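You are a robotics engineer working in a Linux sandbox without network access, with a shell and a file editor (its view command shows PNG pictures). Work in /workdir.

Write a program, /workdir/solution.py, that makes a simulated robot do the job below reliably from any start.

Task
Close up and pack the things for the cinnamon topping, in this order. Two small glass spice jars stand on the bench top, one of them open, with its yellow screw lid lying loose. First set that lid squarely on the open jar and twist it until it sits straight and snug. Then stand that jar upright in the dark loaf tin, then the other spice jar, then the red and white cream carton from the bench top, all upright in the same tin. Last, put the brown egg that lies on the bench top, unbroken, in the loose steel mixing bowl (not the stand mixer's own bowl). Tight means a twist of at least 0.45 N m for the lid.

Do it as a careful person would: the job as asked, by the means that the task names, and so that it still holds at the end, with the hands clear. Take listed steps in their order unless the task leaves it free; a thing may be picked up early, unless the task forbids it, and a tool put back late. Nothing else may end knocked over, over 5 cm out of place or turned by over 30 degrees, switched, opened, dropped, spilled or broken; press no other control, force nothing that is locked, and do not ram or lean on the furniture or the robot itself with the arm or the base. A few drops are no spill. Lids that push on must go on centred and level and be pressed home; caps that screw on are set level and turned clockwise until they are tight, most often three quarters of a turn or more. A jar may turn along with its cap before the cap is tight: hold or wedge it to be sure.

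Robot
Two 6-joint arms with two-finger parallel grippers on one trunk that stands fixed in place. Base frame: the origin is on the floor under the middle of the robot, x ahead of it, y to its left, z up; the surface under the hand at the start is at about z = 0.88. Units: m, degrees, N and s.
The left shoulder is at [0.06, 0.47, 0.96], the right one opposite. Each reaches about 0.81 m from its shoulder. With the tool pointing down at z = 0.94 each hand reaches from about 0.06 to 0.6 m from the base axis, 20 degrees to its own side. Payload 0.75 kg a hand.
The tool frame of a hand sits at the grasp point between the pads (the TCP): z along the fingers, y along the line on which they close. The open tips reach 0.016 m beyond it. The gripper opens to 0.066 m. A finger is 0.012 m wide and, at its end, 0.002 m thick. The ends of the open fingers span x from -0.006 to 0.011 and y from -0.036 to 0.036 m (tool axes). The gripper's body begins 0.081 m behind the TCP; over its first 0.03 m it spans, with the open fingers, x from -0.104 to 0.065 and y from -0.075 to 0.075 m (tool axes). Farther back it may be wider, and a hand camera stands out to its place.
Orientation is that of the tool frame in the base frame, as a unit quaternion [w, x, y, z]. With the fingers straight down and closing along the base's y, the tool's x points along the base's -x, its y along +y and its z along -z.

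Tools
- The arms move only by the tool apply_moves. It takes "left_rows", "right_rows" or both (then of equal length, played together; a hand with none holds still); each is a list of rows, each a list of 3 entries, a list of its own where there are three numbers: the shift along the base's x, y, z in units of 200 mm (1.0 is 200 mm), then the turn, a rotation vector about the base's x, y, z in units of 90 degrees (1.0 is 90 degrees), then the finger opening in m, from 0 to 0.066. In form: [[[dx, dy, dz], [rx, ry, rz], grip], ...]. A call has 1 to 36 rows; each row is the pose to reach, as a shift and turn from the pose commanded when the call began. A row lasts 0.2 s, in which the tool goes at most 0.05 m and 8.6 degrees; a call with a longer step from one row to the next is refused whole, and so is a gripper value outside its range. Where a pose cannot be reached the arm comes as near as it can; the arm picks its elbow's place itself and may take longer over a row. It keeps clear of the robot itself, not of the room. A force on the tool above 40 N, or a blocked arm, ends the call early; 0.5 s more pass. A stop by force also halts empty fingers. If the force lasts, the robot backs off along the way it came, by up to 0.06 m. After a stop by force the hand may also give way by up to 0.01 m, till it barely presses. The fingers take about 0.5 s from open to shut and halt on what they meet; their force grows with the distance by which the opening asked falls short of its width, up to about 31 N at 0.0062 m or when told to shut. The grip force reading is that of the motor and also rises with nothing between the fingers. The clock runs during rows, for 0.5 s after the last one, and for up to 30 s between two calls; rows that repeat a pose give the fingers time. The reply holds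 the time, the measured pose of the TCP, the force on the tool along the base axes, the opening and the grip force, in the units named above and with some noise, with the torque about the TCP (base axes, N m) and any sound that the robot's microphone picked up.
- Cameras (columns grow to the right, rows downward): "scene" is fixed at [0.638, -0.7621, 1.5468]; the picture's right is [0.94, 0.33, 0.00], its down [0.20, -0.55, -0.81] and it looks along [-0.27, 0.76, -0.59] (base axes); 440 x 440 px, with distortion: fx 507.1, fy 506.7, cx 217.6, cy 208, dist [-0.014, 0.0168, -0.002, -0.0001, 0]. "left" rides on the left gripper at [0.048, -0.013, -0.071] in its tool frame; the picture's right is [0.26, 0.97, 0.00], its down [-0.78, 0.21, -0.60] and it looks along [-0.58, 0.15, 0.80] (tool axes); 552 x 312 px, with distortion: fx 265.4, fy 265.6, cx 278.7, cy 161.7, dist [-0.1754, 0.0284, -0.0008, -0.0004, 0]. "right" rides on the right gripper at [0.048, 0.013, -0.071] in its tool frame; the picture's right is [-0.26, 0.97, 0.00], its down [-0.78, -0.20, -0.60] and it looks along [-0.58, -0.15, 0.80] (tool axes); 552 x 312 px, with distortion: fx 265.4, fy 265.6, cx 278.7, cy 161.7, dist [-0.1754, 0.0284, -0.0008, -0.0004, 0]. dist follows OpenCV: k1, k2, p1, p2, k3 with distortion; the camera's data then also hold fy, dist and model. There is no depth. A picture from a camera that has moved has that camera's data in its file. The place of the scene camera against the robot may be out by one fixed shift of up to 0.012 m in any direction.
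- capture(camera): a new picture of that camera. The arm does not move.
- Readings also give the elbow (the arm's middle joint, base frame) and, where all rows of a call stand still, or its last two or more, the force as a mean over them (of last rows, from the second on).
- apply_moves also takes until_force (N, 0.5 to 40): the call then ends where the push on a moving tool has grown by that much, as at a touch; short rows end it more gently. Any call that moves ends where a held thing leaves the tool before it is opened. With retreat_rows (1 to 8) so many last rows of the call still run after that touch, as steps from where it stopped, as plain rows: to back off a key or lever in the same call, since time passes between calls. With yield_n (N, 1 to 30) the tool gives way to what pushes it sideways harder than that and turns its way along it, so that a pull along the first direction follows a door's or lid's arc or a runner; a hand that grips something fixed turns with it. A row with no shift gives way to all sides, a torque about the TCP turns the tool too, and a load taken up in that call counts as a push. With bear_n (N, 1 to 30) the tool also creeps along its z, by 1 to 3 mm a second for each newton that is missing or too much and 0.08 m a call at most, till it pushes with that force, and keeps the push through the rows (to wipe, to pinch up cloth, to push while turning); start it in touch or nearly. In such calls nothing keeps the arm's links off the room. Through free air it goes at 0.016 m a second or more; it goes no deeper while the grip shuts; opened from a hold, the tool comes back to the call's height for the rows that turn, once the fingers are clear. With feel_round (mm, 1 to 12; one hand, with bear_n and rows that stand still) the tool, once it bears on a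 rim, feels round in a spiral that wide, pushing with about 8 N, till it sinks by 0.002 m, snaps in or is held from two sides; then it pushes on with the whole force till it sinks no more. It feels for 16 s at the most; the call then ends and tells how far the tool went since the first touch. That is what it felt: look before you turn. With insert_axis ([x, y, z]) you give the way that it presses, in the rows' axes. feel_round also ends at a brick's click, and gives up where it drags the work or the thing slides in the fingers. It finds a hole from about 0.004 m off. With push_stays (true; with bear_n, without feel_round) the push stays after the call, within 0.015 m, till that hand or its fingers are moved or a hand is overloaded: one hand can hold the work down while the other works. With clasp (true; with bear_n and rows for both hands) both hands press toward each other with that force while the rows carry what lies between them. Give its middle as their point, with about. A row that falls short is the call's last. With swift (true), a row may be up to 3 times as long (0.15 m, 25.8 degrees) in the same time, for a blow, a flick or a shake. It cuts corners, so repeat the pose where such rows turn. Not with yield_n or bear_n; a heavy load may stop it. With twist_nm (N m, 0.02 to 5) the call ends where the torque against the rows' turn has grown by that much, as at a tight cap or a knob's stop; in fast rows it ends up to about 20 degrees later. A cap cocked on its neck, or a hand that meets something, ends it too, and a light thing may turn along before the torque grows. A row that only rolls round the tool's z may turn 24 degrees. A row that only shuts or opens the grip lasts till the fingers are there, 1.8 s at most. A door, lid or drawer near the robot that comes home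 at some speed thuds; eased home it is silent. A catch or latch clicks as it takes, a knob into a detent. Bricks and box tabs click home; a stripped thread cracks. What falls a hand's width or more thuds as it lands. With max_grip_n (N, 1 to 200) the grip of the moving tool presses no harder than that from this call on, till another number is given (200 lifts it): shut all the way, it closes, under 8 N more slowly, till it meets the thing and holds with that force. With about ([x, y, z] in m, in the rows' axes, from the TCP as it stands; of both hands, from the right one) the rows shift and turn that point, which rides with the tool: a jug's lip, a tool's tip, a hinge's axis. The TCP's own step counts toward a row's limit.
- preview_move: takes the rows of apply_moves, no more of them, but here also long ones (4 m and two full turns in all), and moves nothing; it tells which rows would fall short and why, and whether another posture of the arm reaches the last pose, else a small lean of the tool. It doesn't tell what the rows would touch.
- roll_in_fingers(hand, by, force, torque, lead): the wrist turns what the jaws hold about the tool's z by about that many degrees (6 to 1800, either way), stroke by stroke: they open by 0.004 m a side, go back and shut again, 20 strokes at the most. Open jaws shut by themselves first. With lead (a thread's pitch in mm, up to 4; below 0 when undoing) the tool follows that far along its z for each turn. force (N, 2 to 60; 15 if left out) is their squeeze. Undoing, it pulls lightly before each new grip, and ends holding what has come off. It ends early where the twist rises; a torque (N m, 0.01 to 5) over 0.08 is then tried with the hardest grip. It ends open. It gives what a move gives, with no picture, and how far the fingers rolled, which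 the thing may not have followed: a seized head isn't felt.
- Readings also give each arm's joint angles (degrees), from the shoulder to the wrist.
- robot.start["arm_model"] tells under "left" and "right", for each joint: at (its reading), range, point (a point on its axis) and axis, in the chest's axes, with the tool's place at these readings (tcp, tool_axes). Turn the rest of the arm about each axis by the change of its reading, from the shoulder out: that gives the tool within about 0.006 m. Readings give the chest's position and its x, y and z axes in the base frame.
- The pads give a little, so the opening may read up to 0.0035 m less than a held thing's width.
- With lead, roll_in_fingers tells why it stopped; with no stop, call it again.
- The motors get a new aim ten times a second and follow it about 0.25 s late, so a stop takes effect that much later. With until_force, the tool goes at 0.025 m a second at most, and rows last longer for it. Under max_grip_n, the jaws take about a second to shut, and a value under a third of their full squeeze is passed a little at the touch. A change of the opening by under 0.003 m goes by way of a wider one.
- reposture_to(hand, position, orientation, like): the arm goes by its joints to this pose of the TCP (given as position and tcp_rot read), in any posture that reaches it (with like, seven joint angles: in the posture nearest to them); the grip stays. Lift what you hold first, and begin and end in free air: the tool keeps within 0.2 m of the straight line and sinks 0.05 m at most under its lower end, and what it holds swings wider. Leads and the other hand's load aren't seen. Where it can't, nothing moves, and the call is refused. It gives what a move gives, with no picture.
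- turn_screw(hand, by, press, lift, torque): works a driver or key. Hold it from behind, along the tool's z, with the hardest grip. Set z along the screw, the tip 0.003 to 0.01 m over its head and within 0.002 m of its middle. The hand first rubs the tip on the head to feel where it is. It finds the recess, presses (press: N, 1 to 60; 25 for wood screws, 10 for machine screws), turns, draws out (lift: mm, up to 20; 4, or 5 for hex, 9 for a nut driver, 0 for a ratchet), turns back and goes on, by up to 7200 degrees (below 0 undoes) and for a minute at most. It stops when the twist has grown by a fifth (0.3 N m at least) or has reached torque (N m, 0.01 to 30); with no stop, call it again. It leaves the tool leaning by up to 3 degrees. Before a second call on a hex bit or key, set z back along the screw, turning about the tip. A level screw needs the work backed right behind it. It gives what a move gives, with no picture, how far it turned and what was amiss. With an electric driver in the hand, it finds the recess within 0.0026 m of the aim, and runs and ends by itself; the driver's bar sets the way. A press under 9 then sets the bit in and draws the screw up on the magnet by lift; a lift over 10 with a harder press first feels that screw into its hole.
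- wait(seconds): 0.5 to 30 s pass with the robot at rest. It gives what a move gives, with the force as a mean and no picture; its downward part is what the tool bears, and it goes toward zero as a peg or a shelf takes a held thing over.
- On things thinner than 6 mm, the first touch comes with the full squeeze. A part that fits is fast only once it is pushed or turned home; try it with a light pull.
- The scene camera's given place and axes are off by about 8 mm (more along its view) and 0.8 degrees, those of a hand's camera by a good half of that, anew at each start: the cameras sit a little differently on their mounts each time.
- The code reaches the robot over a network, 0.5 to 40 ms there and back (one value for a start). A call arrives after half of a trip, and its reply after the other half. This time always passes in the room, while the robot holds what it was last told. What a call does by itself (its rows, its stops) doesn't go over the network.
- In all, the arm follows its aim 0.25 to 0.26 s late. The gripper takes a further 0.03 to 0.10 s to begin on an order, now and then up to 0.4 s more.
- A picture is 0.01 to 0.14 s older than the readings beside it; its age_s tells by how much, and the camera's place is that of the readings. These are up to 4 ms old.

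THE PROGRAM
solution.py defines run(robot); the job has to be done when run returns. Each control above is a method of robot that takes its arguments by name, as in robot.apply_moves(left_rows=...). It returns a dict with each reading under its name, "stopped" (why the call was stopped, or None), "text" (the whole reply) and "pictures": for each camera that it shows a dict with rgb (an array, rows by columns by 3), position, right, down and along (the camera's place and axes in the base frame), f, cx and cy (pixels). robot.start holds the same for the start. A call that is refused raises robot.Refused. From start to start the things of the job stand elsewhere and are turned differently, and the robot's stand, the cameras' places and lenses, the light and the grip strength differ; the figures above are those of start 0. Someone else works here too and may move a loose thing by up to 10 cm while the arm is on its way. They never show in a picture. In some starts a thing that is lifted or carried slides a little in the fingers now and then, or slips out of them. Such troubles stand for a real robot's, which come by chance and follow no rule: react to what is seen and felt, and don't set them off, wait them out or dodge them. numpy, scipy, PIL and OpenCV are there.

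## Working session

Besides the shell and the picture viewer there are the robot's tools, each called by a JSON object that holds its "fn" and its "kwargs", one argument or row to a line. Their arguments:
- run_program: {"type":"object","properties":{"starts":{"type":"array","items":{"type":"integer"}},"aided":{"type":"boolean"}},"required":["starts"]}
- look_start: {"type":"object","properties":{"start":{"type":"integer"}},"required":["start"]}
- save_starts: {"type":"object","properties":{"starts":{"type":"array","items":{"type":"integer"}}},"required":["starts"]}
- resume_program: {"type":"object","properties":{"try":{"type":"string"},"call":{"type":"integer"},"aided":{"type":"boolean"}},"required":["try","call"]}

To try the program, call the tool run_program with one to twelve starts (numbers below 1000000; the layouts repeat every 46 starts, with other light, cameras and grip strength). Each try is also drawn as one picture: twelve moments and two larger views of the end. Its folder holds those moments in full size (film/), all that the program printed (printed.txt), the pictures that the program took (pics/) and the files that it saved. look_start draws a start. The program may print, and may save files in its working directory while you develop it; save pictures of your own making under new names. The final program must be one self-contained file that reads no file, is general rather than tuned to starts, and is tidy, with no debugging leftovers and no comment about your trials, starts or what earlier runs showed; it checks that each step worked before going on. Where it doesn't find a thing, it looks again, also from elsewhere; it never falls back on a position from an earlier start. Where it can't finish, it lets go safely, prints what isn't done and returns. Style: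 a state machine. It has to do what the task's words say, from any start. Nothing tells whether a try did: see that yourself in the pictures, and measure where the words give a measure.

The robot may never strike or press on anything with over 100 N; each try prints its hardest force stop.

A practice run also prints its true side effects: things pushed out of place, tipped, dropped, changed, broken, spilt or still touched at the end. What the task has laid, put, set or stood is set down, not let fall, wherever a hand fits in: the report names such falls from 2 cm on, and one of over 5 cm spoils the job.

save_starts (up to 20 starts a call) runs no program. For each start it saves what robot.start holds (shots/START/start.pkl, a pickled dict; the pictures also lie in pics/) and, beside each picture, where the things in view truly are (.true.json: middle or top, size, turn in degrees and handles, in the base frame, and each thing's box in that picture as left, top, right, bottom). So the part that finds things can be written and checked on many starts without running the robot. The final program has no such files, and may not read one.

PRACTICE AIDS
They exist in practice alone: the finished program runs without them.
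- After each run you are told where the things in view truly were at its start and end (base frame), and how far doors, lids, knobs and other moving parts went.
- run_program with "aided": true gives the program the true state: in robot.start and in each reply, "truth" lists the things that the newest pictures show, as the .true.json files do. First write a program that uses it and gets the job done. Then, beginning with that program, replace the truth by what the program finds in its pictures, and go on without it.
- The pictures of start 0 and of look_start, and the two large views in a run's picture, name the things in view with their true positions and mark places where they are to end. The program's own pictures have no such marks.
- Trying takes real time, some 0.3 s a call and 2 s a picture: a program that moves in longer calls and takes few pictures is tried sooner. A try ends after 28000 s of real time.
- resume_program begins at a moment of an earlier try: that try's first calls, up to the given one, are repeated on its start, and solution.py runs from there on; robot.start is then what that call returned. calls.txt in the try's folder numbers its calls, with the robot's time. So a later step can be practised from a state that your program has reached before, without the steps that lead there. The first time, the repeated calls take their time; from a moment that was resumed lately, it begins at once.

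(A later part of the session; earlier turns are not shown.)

```bash
cd /workdir && wc -l src/*.py && cat src/p1_base.py
```

```text
  286 src/p1_base.py
   71 src/p2_calib.py
  100 src/p3_shapes.py
  195 src/p4_vision.py
  113 src/p5_hand.py
  328 src/p6_plan.py
  127 src/p7_scout.py
  344 src/p8_job.py
 1564 total
"""Cap the open spice jar, pack both jars and the cream carton in the loaf tin, put the egg in the bowl.

The program first calibrates both arms from their own cameras, then finds the things by fitting their
known shapes to the pictures, and works through the job as a state machine in which every state
checks its result. All poses are true poses in the base frame unless they are called "read".
"""
import collections
import itertools

import cv2
import numpy as np
from scipy.spatial.transform import Rotation

HANDS = ("left", "right")
UP = np.array([0.0, 0.0, 1.0])
BENCH = 0.88
OPEN = 0.066
TABLE = 81


# ---------------------------------------------------------------------------------------------
# Geometry: a pose is a 4 x 4 matrix, and many helpers also take stacks of them
# ---------------------------------------------------------------------------------------------

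def turn(vector):
    return cv2.Rodrigues(np.asarray(vector, float))[0]


def turn_vector(matrix):
    return Rotation.from_matrix(matrix).as_rotvec()


def make_pose(position, axes=np.eye(3)):
    pose = np.zeros(np.broadcast_shapes(np.shape(position)[:-1], np.shape(axes)[:-2]) + (4, 4))
    pose[..., :3, :3], pose[..., :3, 3], pose[..., 3, 3] = axes, position, 1.0
    return pose


def nearest_rotation(matrix):
    u, _, vt = np.linalg.svd(matrix)
    return u @ vt


def tool_axes(heading, lean, roll=0.0):
    """Fingers leaning from straight down toward a heading, the hand camera on the trailing side."""
    return Rotation.from_euler("ZYZ", [heading, 180.0 - lean, roll], degrees=True).as_matrix()


def apply(pose, points):
    return np.asarray(points) @ pose[:3, :3].T + pose[:3, 3]


def shifted(pose, shift):
    return make_pose(pose[..., :3, 3] + shift, pose[..., :3, :3])


def backed(tool, distance):
    return shifted(tool, -distance * tool[..., :3, 2])


def yawed(degrees):
    return turn(UP * np.radians(degrees))


def difference(goal, pose):
    """The shift and the turn, along and about the base axes, that lead from pose to goal."""
    return goal[:3, 3] - pose[:3, 3], turn_vector(goal[:3, :3] @ pose[:3, :3].T)


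def between(start, end, step, step_degrees):
    """Evenly spaced poses after start, up to and with end."""
    shift, rotation = difference(end, start)
    count = int(np.ceil(max(norm(shift) / step, np.degrees(norm(rotation)) / step_degrees, 1e-6)))
    return [make_pose(start[:3, 3] + shift * k / count, turn(rotation * k / count) @ start[:3, :3])
            for k in range(1, count + 1)]


def norm(vectors):
    return np.linalg.norm(vectors, axis=-1)


def unit(vectors):
    return vectors / np.maximum(norm(vectors), 1e-12)[..., None]


def bearing(vector):
    return np.degrees(np.arctan2(vector[1], vector[0]))


def toward(heading):
    return np.array([np.cos(np.radians(heading)), np.sin(np.radians(heading)), 0.0])


def wrapped(degrees, period=360.0):
    return (degrees + period / 2) % period - period / 2


def ring(radius, height, count=36):
    angles = np.arange(count) * 2 * np.pi / count
    return np.stack([radius * np.cos(angles), radius * np.sin(angles), np.full(count, height)], 1)


# ---------------------------------------------------------------------------------------------
# The model of an arm and of its camera
# ---------------------------------------------------------------------------------------------

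def read_tool(readings, name):
    w, x, y, z = readings[name + "_tcp_rot"]
    return make_pose(readings[name + "_position"], Rotation.from_quat([x, y, z, w]).as_matrix())


def read_camera(picture):
    axes = np.stack([picture["right"], picture["down"], picture["along"]], 1)
    return make_pose(picture["position"], nearest_rotation(axes))


class Arm:
    """Kinematics of one arm, with the errors of its joint readings and of its camera's mount."""

    JOINTS = [0, 1, 3, 4, 5, 6]
    SLACK = 0.003
    ERROR_SPREAD = np.r_[np.radians([0.35, 0.35, 0.35, 1.8, 1.8, 2.5]), [0.003] * 3, np.radians([0.35] * 3)]

    def __init__(self, name, start):
        model, chest = start["arm_model"][name], np.array(start["chest position"])
        self.name = name
        self.zero = np.radians(model["at"])[self.JOINTS]
        self.limits = np.radians(model["range"])[self.JOINTS] + np.radians([3.0, -3.0])
        self.points = np.array(model["point"])[self.JOINTS] + chest
        self.axes = unit(np.array(model["axis"])[self.JOINTS])
        self.tool = make_pose(model["tcp"] + chest, nearest_rotation(np.array(model["tool_axes"]).T))
        self.tool, self.axes, self.points = self.chain(np.zeros(6))
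        self.zero = np.zeros(6)
        self.shoulder = self.points[1]
        self.mount = np.linalg.inv(read_tool(start, name)) @ read_camera(start["pictures"][name])
        self.errors = np.zeros(12)

    def chain(self, angles):
        """The tool's pose, and the axis and a point of each joint."""
        pose, axes, points = np.eye(4), [], []
        for axis, point, angle in zip(self.axes, self.points, angles - self.zero):
            axes.append(pose[:3, :3] @ axis)
            points.append(apply(pose, point))
            rotation = turn(axis * angle)
            pose = pose @ make_pose(point - rotation @ point, rotation)
        return pose @ self.tool, np.array(axes), np.array(points)

    def forward(self, angles):
        return self.chain(angles)[0]

    def postures(self, goals):
        """Joint angles for poses, with the elbow up, and how much further the arm could stretch there."""
        upper, lower = self.points[2] - self.shoulder, self.points[4] - self.points[2]
        axes = goals[..., :3, :3] @ self.tool[:3, :3].T
        wrist = goals[..., :3, 3] + axes @ (self.points[4] - self.tool[:3, 3]) - self.shoulder
        a, b = norm(upper), norm(lower)
        c = np.clip(norm(wrist), 0.1, a + b - 1e-9)
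        heading, rise = np.arctan2(wrist[..., 1], wrist[..., 0]), np.arcsin(unit(wrist)[..., 2])
        pitch = np.arctan2(upper[2], upper[0]) - rise - np.arccos((a * a + c * c - b * b) / (2 * a * c))
        forearm = np.arctan2(lower[2], lower[0]) - rise + np.arccos((b * b + c * c - a * a) / (2 * b * c))
        rest = Rotation.from_euler("YZ", -np.stack([forearm, heading], -1)).as_matrix() @ axes
        roll, bend = np.arctan2(rest[..., 1, 2], rest[..., 0, 2]), np.arccos(np.clip(rest[..., 2, 2], -1, 1))
        spin = np.arctan2(rest[..., 1, 0] - rest[..., 0, 1], rest[..., 0, 0] + rest[..., 1, 1]) - roll
        angles = np.stack([heading, pitch, forearm - pitch, roll, bend, wrapped(spin, 2 * np.pi)], -1)
        return angles * np.sign(self.axes.sum(1)), a + b - norm(wrist)

    def inverse(self, goal, near, strict=True):
        """The joint angles for a pose that are nearest to the given ones; None if it is out of reach."""
        angles, spare = self.postures(goal)
        flipped = angles * [1, 1, 1, 1, -1, 1] + [0, 0, 0, np.pi, 0, np.pi]
        angles = near + min((wrapped(option - near, 2 * np.pi) for option in (angles, flipped)), key=norm)
        return angles if not strict or (spare > self.SLACK and self.leeway(angles) > 0) else None

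    def leeway(self, angles):
        """How near the joints come to their limits."""
        return np.minimum(angles - self.limits[:, 0], self.limits[:, 1] - angles).min(-1)

    def correction(self, read_angles):
        """What turns a pose that is read at these joint angles into the true one."""
        return self.forward(read_angles + self.errors[:6]) @ np.linalg.inv(self.forward(read_angles))

    def mount_error(self):
        return make_pose(self.errors[6:9], turn(self.errors[9:]))


def ramp(values, low, high):
    return np.clip((values - low) / (high - low), 0.0, 1.0)


def colour_maps(rgb):
    """How well each pixel fits each colour. The tint is about zero for grey things in warm light."""
    red, green, blue = np.log(rgb + 8).transpose(2, 0, 1)
    tint, light = red - green - 0.29 * (green - blue) - 0.08, rgb[..., 0]
    clipped = 0.22 * ramp(light, 225, 252) * ramp(rgb[..., 1], 220, 195)
    return {"yellow": ramp(tint, -0.08, -0.18) * ramp(green - blue, 0.3, 0.55) * ramp(light, 50, 100),
            "brown": ramp(tint + clipped, 0.04, 0.16) * ramp(tint, 0.75, 0.55) * ramp(light, 80, 140),
            "red": ramp(tint, 0.4, 0.7) * ramp(light, 25, 50)}


class View:
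    """A picture of a hand camera, with the camera's true pose."""

    def __init__(self, picture, arm, read_angles, opening):
        self.arm, self.read_angles, self.opening = arm, read_angles, opening
        self.rgb = np.asarray(picture["rgb"])
        self.lens = np.array([[picture["f"], 0, picture["cx"]],
                              [0, picture.get("fy", picture["f"]), picture["cy"]], [0, 0, 1]])
        self.distortion = np.asarray(picture.get("dist", np.zeros(5)), float)
        self.read_pose = read_camera(picture)
        self.update()
        smooth = cv2.GaussianBlur(self.rgb.astype(np.float32), (0, 0), 0.7)
        self.channels = smooth @ np.float32([[0.4, 1.5, 0.0], [0.45, -1.5, 0.8], [0.15, 0.0, -0.8]])
        self.colours = colour_maps(smooth)
        self.fingers = self.finger_mask(4)

    def update(self):
        seat = self.arm.correction(self.read_angles) @ self.read_pose
        self.pose = seat @ self.arm.mount_error()
        self.position = self.pose[:3, 3]
        self.tool = seat @ np.linalg.inv(self.arm.mount)

    def project(self, points):
        """Pixels of points; those behind or far beside the camera land outside the picture."""
        local = (np.asarray(points) - self.position) @ self.pose[:3, :3]
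        flat = local[..., :2] / np.maximum(local[..., 2:], 1e-4)
        flat = flat * np.minimum(1.0, 2.5 / np.maximum(norm(flat), 1e-9))[..., None]
        x, y = flat[..., 0], flat[..., 1]
        k1, k2, p1, p2, k3 = self.distortion
        r2 = x * x + y * y
        radial = 1 + r2 * (k1 + r2 * (k2 + r2 * k3))
        u = x * radial + 2 * p1 * x * y + p2 * (r2 + 2 * x * x)
        v = y * radial + p1 * (r2 + 2 * y * y) + 2 * p2 * x * y
        return np.stack([u, v], -1) * np.diag(self.lens)[:2] + self.lens[:2, 2]

    def local_rays(self, pixels):
        flat = cv2.undistortPointsIter(np.asarray(pixels, float).reshape(-1, 1, 2), self.lens, self.distortion,
                                       None, None, (cv2.TERM_CRITERIA_COUNT, 40, 0)).reshape(-1, 2)
        return unit(np.c_[flat, np.ones(len(flat))])

    def at_height(self, pixels, height):
        """Where the rays through these pixels cross a level plane."""
        rays = self.local_rays(pixels) @ self.pose[:3, :3].T
        return self.position + rays * ((height - self.position[2]) / np.minimum(rays[:, 2], -1e-3))[:, None]

    def outline(self, points, margin=0):
        """Mask of what the convex body with these points covers."""
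        mask = np.zeros(self.rgb.shape[:2], np.uint8)
        hull = cv2.convexHull(np.round(self.project(points)).astype(np.int32))
        cv2.fillConvexPoly(mask, hull, 1)
        if margin:
            cv2.polylines(mask, [hull], True, 1, 2 * margin)
        return mask > 0

    def finger_mask(self, margin):
        gap = self.opening / 2 + 0.0015
        return np.any([self.outline(apply(self.tool, (block + [0, gap, 0]) * [1, side, 1]), margin)
                       for side in (-1, 1) for block in FINGER_BLOCKS], 0)

    def shows(self, pixels, blocked):
        """Which of the pixels lie in the picture and are not blocked."""
        spots = np.clip(np.round(pixels).astype(int), 2, np.array(blocked.shape[::-1]) - 3)
        return (norm(spots - pixels) < 1) & ~blocked[spots[..., 1], spots[..., 0]]

    def may_show(self, thing):
        return self.shows(self.project(apply(thing.pose, thing.shape.points)), self.fingers).mean() > 0.15

    def hidden(self, thing, others):
        """Mask of the fingers and of the other things that stand in front of a thing."""
        mask = self.fingers.copy()
        for other in filter(self.may_show, others):
            points = apply(other.pose, other.shape.points)
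            if other.holds(thing):
                mask |= self.outline(points) & ~self.outline(apply(other.pose, other.shape.parts[1].points))
            elif thing.holds(other) or norm(other.middle() - self.position) < norm(thing.middle() - self.position):
                mask |= self.outline(points, 2) & (thing.pose[2, 3] < points[:, 2].max() - 0.015)
        return mask


def finger_block(*sections):
    """Points of a piece of a finger, between sections of (z, lowest x, highest x, thickness)."""
    return np.array([[x, y, z] for z, x_low, x_high, thickness in np.linspace(*sections, 5)
                     for x in (x_low, x_high) for y in (0.0, thickness)])


FINGER_BLOCKS = [finger_block((0.016, -0.006, 0.006, 0.002), (-0.045, -0.019, 0.026, 0.020)),
                 finger_block((-0.045, -0.019, 0.026, 0.020), (-0.085, -0.030, 0.026, 0.035))]
```

```bash
cd /workdir && cat src/p2_calib.py src/p3_shapes.py
```

```text
# ---------------------------------------------------------------------------------------------
# Self-calibration: rays to the same spot in two pictures have to meet
# ---------------------------------------------------------------------------------------------

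def find_features(view):
    grey = (255 * (cv2.cvtColor(view.rgb, cv2.COLOR_RGB2GRAY) / 255.0) ** 0.6).astype(np.uint8)
    sift = cv2.SIFT_create(900, contrastThreshold=0.02, enable_precise_upscale=True)
    spots, marks = sift.detectAndCompute(grey, (~view.finger_mask(16)).astype(np.uint8))
    if len(spots) < 2:
        return np.zeros((0, 3)), np.zeros((0, 128), np.float32)
    return view.local_rays([spot.pt for spot in spots]), np.sqrt(marks / marks.sum(1, keepdims=True))


def ray_gaps(origin_a, rays_a, origin_b, rays_b):
    """By what angle each pair of rays fails to meet."""
    base = unit(origin_b - origin_a)
    normal_a, normal_b = np.cross(base, rays_a), np.cross(base, rays_b)
    return (normal_a * rays_b).sum(-1) / np.sqrt((normal_a ** 2).sum(-1) + (normal_b ** 2).sum(-1) + 1e-4)


def match_features(views, features, gate):
    """Pairs of like spots whose rays meet within the gate: both views' numbers and both rays."""
    found = [(np.zeros(0, int), np.zeros(0, int), np.zeros((0, 3)), np.zeros((0, 3)))]
    for i, j in itertools.combinations(range(len(views)), 2):
        (local_a, marks_a), (local_b, marks_b) = features[i], features[j]
        base = views[j].position - views[i].position
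        if min(len(local_a), len(local_b)) < 2 or norm(base) < 0.02:
            continue
        rays_a, rays_b = local_a @ views[i].pose[:3, :3].T, local_b @ views[j].pose[:3, :3].T
        normals = np.cross(unit(base), rays_a)
        possible = (np.abs(normals @ rays_b.T) < gate * norm(normals)[:, None]) & (rays_a @ rays_b.T > 0.6)
        distance = np.where(possible, 2 - 2 * marks_a @ marks_b.T, 4.0)
        best = distance.argmin(1)
        first, second = np.partition(distance, 1, axis=1)[:, :2].T
        good = (first < 0.55 * second) & (first < 0.16) & (distance.argmin(0)[best] == np.arange(len(best)))
        if good.sum() >= 5:
            found.append((np.full(good.sum(), i), np.full(good.sum(), j), local_a[good], local_b[best[good]]))
    return [np.concatenate(part) for part in zip(*found)]


def calibrate(arms, views):
    """Fit the arms' errors to the views. Returns how many pairs of spots agree with the fit."""
    features = [find_features(view) for view in views]
    spread = np.concatenate([arm.ERROR_SPREAD for arm in arms])
    pixel = 1 / views[0].lens[0, 0]

    def gaps(errors):
        for arm, part in zip(arms, np.split(errors, len(arms))):
            arm.errors = part
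        for view in views:
            view.update()
        poses = np.array([view.pose for view in views])
        rays_a = np.einsum("nij,nj->ni", poses[index_a, :3, :3], local_a)
        rays_b = np.einsum("nij,nj->ni", poses[index_b, :3, :3], local_b)
        return ray_gaps(poses[index_a, :3, 3], rays_a, poses[index_b, :3, 3], rays_b) / pixel

    errors = np.concatenate([arm.errors for arm in arms])
    for gate, scales in ((0.16, (16, 8, 5, 3, 2, 1.2, 0.8, 0.6)), (0.02, (0.8, 0.6, 0.5, 0.4, 0.4, 0.4))):
        index_a, index_b, local_a, local_b = match_features(views, features, gate)
        for scale in scales:
            misses = gaps(errors)
            slopes = np.stack([gaps(errors + 1e-3 * step) - misses for step in np.diag(spread)], 1) / 1e-3
            weights = 1 / (1 + (misses / scale) ** 2) / (2 * scale) ** 2
            normal = slopes.T @ (slopes * weights[:, None]) + np.eye(len(errors))
            errors = errors - spread * np.linalg.solve(normal, slopes.T @ (misses * weights) + errors / spread)
        misses = gaps(errors)
    for view in views:
        view.fingers = view.finger_mask(4)
    return int((np.abs(misses) < 0.7).sum())


# ---------------------------------------------------------------------------------------------
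# The shapes of the things, each standing on the origin of its own frame
# ---------------------------------------------------------------------------------------------

def lathe(profile, half_x=0.0, half_y=0.0):
    """Points of a body: a profile of (radius, height) swept round a rectangle, or round a point."""
    rings = [ring(radius, height, 32) @ turn(UP * np.pi / 32).T for radius, height in profile]
    return np.concatenate([points + np.sign(points) * [half_x, half_y, 0.0] for points in rings])


class Part:
    """A convex piece whose outline shows between two heights, or a rim that shows all round."""

    def __init__(self, points, colour=None, heights=(-1.0, 1.0), rim=False):
        self.points, self.colour, self.heights, self.rim = points, colour, heights, rim


class Shape:
    """What a thing looks like (parts), a spot to find it by (mark: colour, height, radius), and the room
    it takes: a profile round a rectangle with these half sides, solid or a thin wall."""

    def __init__(self, parts, profile, half=(0.0, 0.0), hollow=False, mark=None, symmetry=0):
        self.parts, self.profile, self.half = parts, np.array(profile), np.array(half)
        self.hollow, self.mark, self.symmetry = hollow, mark, symmetry
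        self.points = np.concatenate([part.points for part in parts])
        self.height = self.points[:, 2].max()
        self.middle = UP * self.height / 2
        levels = np.linspace(0.0, self.height, int(self.height / 0.016) + 2)
        radii = np.interp(levels, self.profile[:, 1], self.profile[:, 0])
        skin = lathe(zip(radii, levels), *half)[::2]
        self.skin = np.c_[skin, np.zeros(len(skin))]

    def distance(self, points):
        """From points, given in the thing's own frame, to its surface; below zero inside it."""
        beyond = np.abs(points[..., :2]) - self.half
        radius = norm(np.maximum(beyond, 0.0)) + np.minimum(beyond.max(-1), 0.0)
        if not self.hollow:
            beyond = np.stack([radius - self.profile[:, 0].max(),
                               np.abs(points[..., 2] - self.height / 2) - self.height / 2], -1)
            return norm(np.maximum(beyond, 0.0)) + np.minimum(beyond.max(-1), 0.0)
        offsets = np.stack([radius, points[..., 2]], -1)[..., None, :] - self.profile[:-1]
        sides = np.diff(self.profile, axis=0)
        along = np.clip((offsets * sides).sum(-1) / (sides ** 2).sum(-1), 0.0, 1.0)
        return norm(offsets - along[..., None] * sides).min(-1) - 0.002


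def lid_part(height):
    return Part(lathe([(0.0192, height), (0.0192, height + 0.017), (0.0182, height + 0.018)]), "yellow")


def egg_points():
    """The egg lies along x with its pointed end a little down."""
    angles = np.linspace(0.1, np.pi - 0.1, 13)
    standing = lathe(zip(0.021 * np.sin(angles) * (1 - 0.15 * np.cos(angles)), 0.0285 * np.cos(angles)))
    return standing[:, [2, 0, 1]] @ turn([0.0, 0.14, 0.0]).T + 0.0195 * UP


JAR_BODY = Part(lathe([(0.014, 0.0), (0.0217, 0.008), (0.0217, 0.074)]), heights=(-1.0, 0.072))
JAR_NECK = Part(lathe([(0.0165, 0.082), (0.0165, 0.0995)]), heights=(0.084, 1.0))
TIN_CORE = (0.106, 0.046)
TIN_PROFILE = [(-0.046, 0.002), (-0.001, 0.002), (0.013, 0.068), (0.018, 0.068)]
BOWL_PROFILE = [(0.0, 0.002), (0.038, 0.002), (0.059, 0.019), (0.076, 0.044), (0.086, 0.072), (0.09, 0.093), (0.094, 0.093)]

LID = Shape([lid_part(0.0)], [(0.0195, 0.0)], mark=("yellow", 0.012, 0.018))
OPEN_JAR = Shape([JAR_BODY, JAR_NECK], [(0.0215, 0.0)], mark=("brown", 0.063, 0.018))
JAR = Shape([JAR_BODY, lid_part(0.085)], [(0.0215, 0.0)], mark=("yellow", 0.097, 0.018))
CARTON = Shape([Part(lathe([(0.001, 0.0), (0.001, 0.1225)], 0.0257, 0.0257)),
                Part(lathe([(0.013, 0.1265), (0.013, 0.136)]), "yellow")],
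               [(0.0015, 0.0)], (0.027, 0.027), mark=("red", 0.12, 0.03), symmetry=90)
EGG = Shape([Part(egg_points(), "brown")], [(0.0215, 0.0)], (0.007, 0.0), mark=("brown", 0.02, 0.02), symmetry=360)
TIN = Shape([Part(lathe([(0.0195, 0.067)], *TIN_CORE), rim=True), Part(lathe([(0.0115, 0.069)], *TIN_CORE), rim=True),
             Part(lathe([(0.001, 0.0), (0.0195, 0.067)], *TIN_CORE), heights=(-1.0, 0.06))],
            TIN_PROFILE, TIN_CORE, hollow=True, symmetry=180)
BOWL = Shape([Part(lathe([(0.096, 0.094)]), rim=True), Part(lathe([(0.0885, 0.0905)]), rim=True),
              Part(lathe(BOWL_PROFILE[1:-1]), heights=(-1.0, 0.085))], BOWL_PROFILE, hollow=True)


class Thing:
    def __init__(self, shape, pose, score=0.0):
        self.shape, self.pose, self.score = shape, pose, score

    def middle(self):
        return apply(self.pose, self.shape.middle)

    def foot(self):
        return apply(self.pose, self.shape.points)[:, 2].min()

    def distance(self, points):
        return self.shape.distance((points - self.pose[:3, 3]) @ self.pose[:3, :3])

    def upright(self):
        return self.pose[2, 2] > 0.95

    def holds(self, other):
        """Whether this is a vessel with the other thing in it."""
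        x, y, z = np.abs((other.middle() - self.pose[:3, 3]) @ self.pose[:3, :3])
        beyond = norm(np.maximum([x, y] - self.shape.half, 0.0))
        return self.shape.hollow and beyond < 0.7 * self.shape.profile[-1, 0] and z < other.shape.height / 2 + 0.04
```

```bash
cd /workdir && cat src/p4_vision.py
```

```text
# ---------------------------------------------------------------------------------------------
# Fitting a shape to the edges in pictures
# ---------------------------------------------------------------------------------------------

def sample(image, pixels):
    pixels = pixels.astype(np.float32)
    return cv2.remap(image, pixels[..., 0], pixels[..., 1], cv2.INTER_LINEAR, borderMode=cv2.BORDER_REPLICATE)


def contour(view, thing, blocked):
    """For each part, points of its outline that the view shows: (part, points, pixels, inward normals)."""
    eye, found = (view.position - thing.pose[:3, 3]) @ thing.pose[:3, :3], []
    for part in sorted(thing.shape.parts, key=lambda part: norm(part.points.mean(0) - eye)):
        local = (apply(thing.pose, part.points) - view.position) @ view.pose[:3, :3]
        if local[:, 2].min() < 0.01:
            continue
        flat = (local[:, :2] / local[:, 2:]).astype(np.float32)
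        order = cv2.convexHull(flat, returnPoints=False)[:, 0]
        order = np.r_[order, order[0]]
        run = np.r_[0.0, np.cumsum(norm(np.diff(flat[order], axis=0)))]
        marks = np.linspace(0.0, run[-1], int(np.clip(run[-1] * view.lens[0, 0] / 4, 12, 72)), endpoint=False)
        own = np.stack([np.stack([np.interp((marks + shift) % run[-1], run, axis) for axis in part.points[order].T], 1)
                        for shift in (-0.004, 0.0, 0.004)])
        points = apply(thing.pose, own)
        before, pixels, after = view.project(points)
        normals = unit(after - before) @ np.array([[0.0, 1.0], [-1.0, 0.0]])
        shown = (own[1, :, 2] > part.heights[0]) & (own[1, :, 2] < part.heights[1]) & view.shows(pixels, blocked)
        if shown.sum() >= 4:
            found.append((part, points[1, shown], pixels[shown], normals[shown]))
        if not thing.shape.hollow:
            blocked = blocked | view.outline(points[1], 2)
    return found


def edge_profiles(view, colour, pixels, normals, offsets):
    """How clearly an edge crosses each normal at each of the evenly spaced offsets, from 0 to 1."""
    lines = pixels[:, None] + offsets[:, None] * normals[:, None]
    aside = 1.2 * normals[:, None, ::-1] * [1, -1]
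    one, other = sample(view.channels, lines + aside), sample(view.channels, lines - aside)
    level = (one[..., 0] + other[..., 0]) / 2 + 25
    across = norm(np.gradient(one + other, offsets, axis=1)) / 2
    strength = across ** 2 / (across ** 2 + 3 * (norm(one - other) / 2.4) ** 2 + (0.035 * level) ** 2)
    peaks = (across >= np.roll(across, 1, 1)) & (across > np.roll(across, -1, 1))
    peaks[:, [0, -1]] = False
    if colour:
        inside, outside = (sample(view.colours[colour], lines + side * normals[:, None]) for side in (2.5, -2.5))
        strength *= (0.35 + 0.65 * inside) * (1 - 0.8 * outside)
    return (strength * peaks).astype(np.float32)


def twisted(pose, centre, twist):
    rotation = turn(twist[3:])
    return make_pose(centre + twist[:3] + rotation @ (pose[:3, 3] - centre), rotation @ pose[:3, :3])


def edge_tables(thing, views, masks, moves):
    """For every outline point: its view, how many table cells it shifts with each move, and its table
    of edges near that point, each edge smeared as wide as the search is coarse."""
    rows, cells = [], np.linspace(-1.0, 1.0, TABLE)
    for number, (view, blocked) in enumerate(zip(views, masks)):
        for part, points, pixels, normals in contour(view, thing, blocked):
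            shifts = moves[:, None, :3] + np.cross(moves[:, None, 3:], points - thing.middle())
            slopes = ((view.project(points + 0.01 * shifts) - pixels) * normals).sum(-1).T / 0.01
            blur = np.hypot(0.7, 0.0006 * view.lens[0, 0] / norm(thing.middle() - view.position))
            reach = np.abs(slopes).sum(1).max() + 4 * blur
            offsets = np.linspace(-reach, reach, 2 * int(max(reach / 0.7, TABLE // 4)) + 1)
            edges = edge_profiles(view, part.colour, pixels, normals, offsets)
            smear = np.exp(-0.5 * ((cells[:, None] * reach - offsets) / max(blur, reach / 14)) ** 2)
            table = np.cbrt(edges ** 3 @ (smear.T ** 3).astype(np.float32))
            rows.append((np.full(len(points), number), slopes * (TABLE // 2) / reach, np.minimum(table, 1.0)))
    return [np.concatenate(column) for column in zip(*rows)]


def fit(thing, views, moves, others=(), rounds=(1.0, 0.3, 0.08)):
    """The thing moved to where its outline lies best on edges, within the given twists either way.
    Its score is the share of the outline that has edges; it is low where little of it is in view."""
    views = sorted((view for view in views if view.may_show(thing)),
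                   key=lambda view: norm(view.position - thing.middle()))[:8]
    masks = [view.hidden(thing, others) for view in views]
    thing, random = Thing(thing.shape, thing.pose), np.random.default_rng(0)
    for scale in rounds:
        tables = edge_tables(thing, views, masks, moves * scale)
        if not tables:
            return Thing(thing.shape, thing.pose)
        _, slopes, table = tables
        best, starts = np.zeros(len(moves)), np.arange(len(table)) * TABLE + TABLE // 2 + 0.5
        for spread in (1.0, 0.35, 0.12):
            trials = np.clip(best + spread * random.uniform(-1, 1, (50 * len(moves) + 50, len(moves))), -1, 1)
            trials[0] = best
            sums = table.ravel()[(starts + trials @ slopes.T).astype(int)].sum(1)
            best = trials[np.argmax(sums - 0.5 * (trials ** 2).sum(1))]
        thing.pose = twisted(thing.pose, thing.middle(), best @ moves * scale)
        thing.score = sums.max() / (len(table) + 12)
    return thing


def bench_moves(shift, degrees=0.0, rise=0.0):
    """The twists by which a thing on the bench may be off."""
    moves = np.diag([shift, shift, rise, 0.0, 0.0, np.radians(degrees)])
    return moves[moves.any(1)]


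# ---------------------------------------------------------------------------------------------
# Finding things: the pictures are laid over each other as plans of the bench
# ---------------------------------------------------------------------------------------------

class Plan:
    """A grid over a part of the bench, with rows along x and columns along y."""

    CELL = 0.003

    def __init__(self, views, bench, centre=(0.52, 0.0), half=(0.36, 0.62)):
        self.views, self.bench = views, bench
        spans = [np.arange(middle - reach, middle + reach, self.CELL) for middle, reach in zip(centre, half)]
        self.cells = np.stack(np.meshgrid(*spans, [bench], indexing="ij"), -1)[:, :, 0].astype(np.float32)

    def mean(self, height, measure):
        """The mean over the views of a measure, taken from the view and the pixels of the cells."""
        total, count = 0.0, 0.5
        for view in self.views:
            pixels = view.project(self.cells + height * UP)
            weight = view.shows(pixels, view.fingers) / (1 + (norm(self.cells - view.position) / 0.5) ** 4)
            total, count = total + weight * measure(view, pixels), count + weight
        return total / count

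    def spots(self, colour, height, radius):
        """How much more of the colour lies within the radius than round it."""
        def contrast(view, pixels):
            share = sample(view.colours[colour], pixels)
            inner, outer = (cv2.GaussianBlur(share, (0, 0), size * radius / self.CELL) for size in (0.5, 1.3))
            return inner - outer
        return self.mean(height, contrast)

    def edges(self, height):
        """Edges as complex numbers with twice the angle of their normals."""
        def edge(view, pixels):
            level = np.log(sample(view.channels[..., 0], pixels) + 25)
            slope = cv2.Sobel(level, cv2.CV_32F, 0, 1) + 1j * cv2.Sobel(level, cv2.CV_32F, 1, 0)
            return slope ** 2 / (np.abs(slope) ** 2 + 0.5)
        return self.mean(height, edge)

    def rim_match(self, edges, rim):
        """How well the edges run along a closed line of points, laid about each cell."""
        ends = np.roll(rim, 1, 0)
        half = int(norm(rim[:, :2]).max() / self.CELL) + 3
        pattern = np.zeros((2 * half + 1, 2 * half + 1, 2), np.float32)
        for one, other in zip(rim[:, :2], ends[:, :2]):
            angle = 2 * np.arctan2(*(other - one)[::-1]) + np.pi
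            line = [tuple(np.round(point[::-1] / self.CELL + half).astype(int).tolist()) for point in (one, other)]
            cv2.line(pattern, *line, (np.cos(angle), np.sin(angle)), 2)
        pattern /= norm(pattern).sum()
        return sum(cv2.filter2D(part.astype(np.float32), -1, pattern[..., k], borderType=cv2.BORDER_CONSTANT)
                   for k, part in enumerate((edges.real, edges.imag)))

    def peaks(self, votes, count):
        highest = np.argwhere((votes > 0.02) & (votes >= cv2.dilate(votes, np.ones((11, 11)))))
        return sorted(map(tuple, highest), key=lambda cell: -votes[cell])[:count]

    def guesses(self, shape, rest, count):
        """Likely poses of a shape that rests in the given way, in groups that differ only by their turn."""
        if shape.hollow:
            rim = (shape.parts[0].points + shape.parts[1].points) / 2
            edges, turns = self.edges(rim[0, 2]), [yawed(yaw) for yaw in range(0, shape.symmetry + 1, 4)]
            votes = np.array([self.rim_match(edges, rim @ axes.T) for axes in turns])
            return [[make_pose(self.cells[cell], turns[votes[:, cell[0], cell[1]].argmax()])]
                    for cell in self.peaks(votes.max(0), count)]
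        colour, height, radius = shape.mark
        mark = apply(rest, height * UP)
        period = shape.symmetry if abs(rest[2, 2]) > 0.9 else 360
        turns = [yawed(yaw) for yaw in range(0, max(period, 1), 30)]
        return [[make_pose(self.cells[cell] - axes @ (mark * [1, 1, 0]), axes) @ rest for axes in turns]
                for cell in self.peaks(self.spots(colour, mark[2], radius), count)]

    def find(self, shape, others, rest=np.eye(4), rise=0.0, count=4):
        """The best fit of the shape that stands clear of the other things, or None."""
        fits = []
        for group in self.guesses(shape, rest, count):
            degrees = 18.0 if len(group) > 1 else 6.0 if shape.symmetry else 0.0
            rough = fit(Thing(shape, group[0]), self.views, bench_moves(0.016), others, (1.0,))
            starts = [Thing(shape, shifted(pose, rough.pose[:3, 3] - group[0][:3, 3])) for pose in group]
            thing = max((fit(start, self.views, bench_moves(0.01, degrees), others, (1.0, 0.4)) for start in starts),
                        key=lambda thing: thing.score)
            thing = fit(thing, self.views, bench_moves(0.006, degrees / 2, rise), others)
            if not any(other.distance(thing.middle()) < 0.008 for other in others if not other.shape.hollow):
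                fits.append(thing)
        self.debug = fits
        return max(fits, key=lambda thing: thing.score, default=None)

    def front_edge(self):
        """The x of the bench's front edge: the first long line across the plan."""
        lines = np.clip(self.edges(-0.002).real, 0.0, None).mean(1)
        places = self.cells[:, 0, 0]
        return places[np.argmax(lines * (places > 0.21) * (places < 0.45))] - 0.01
```

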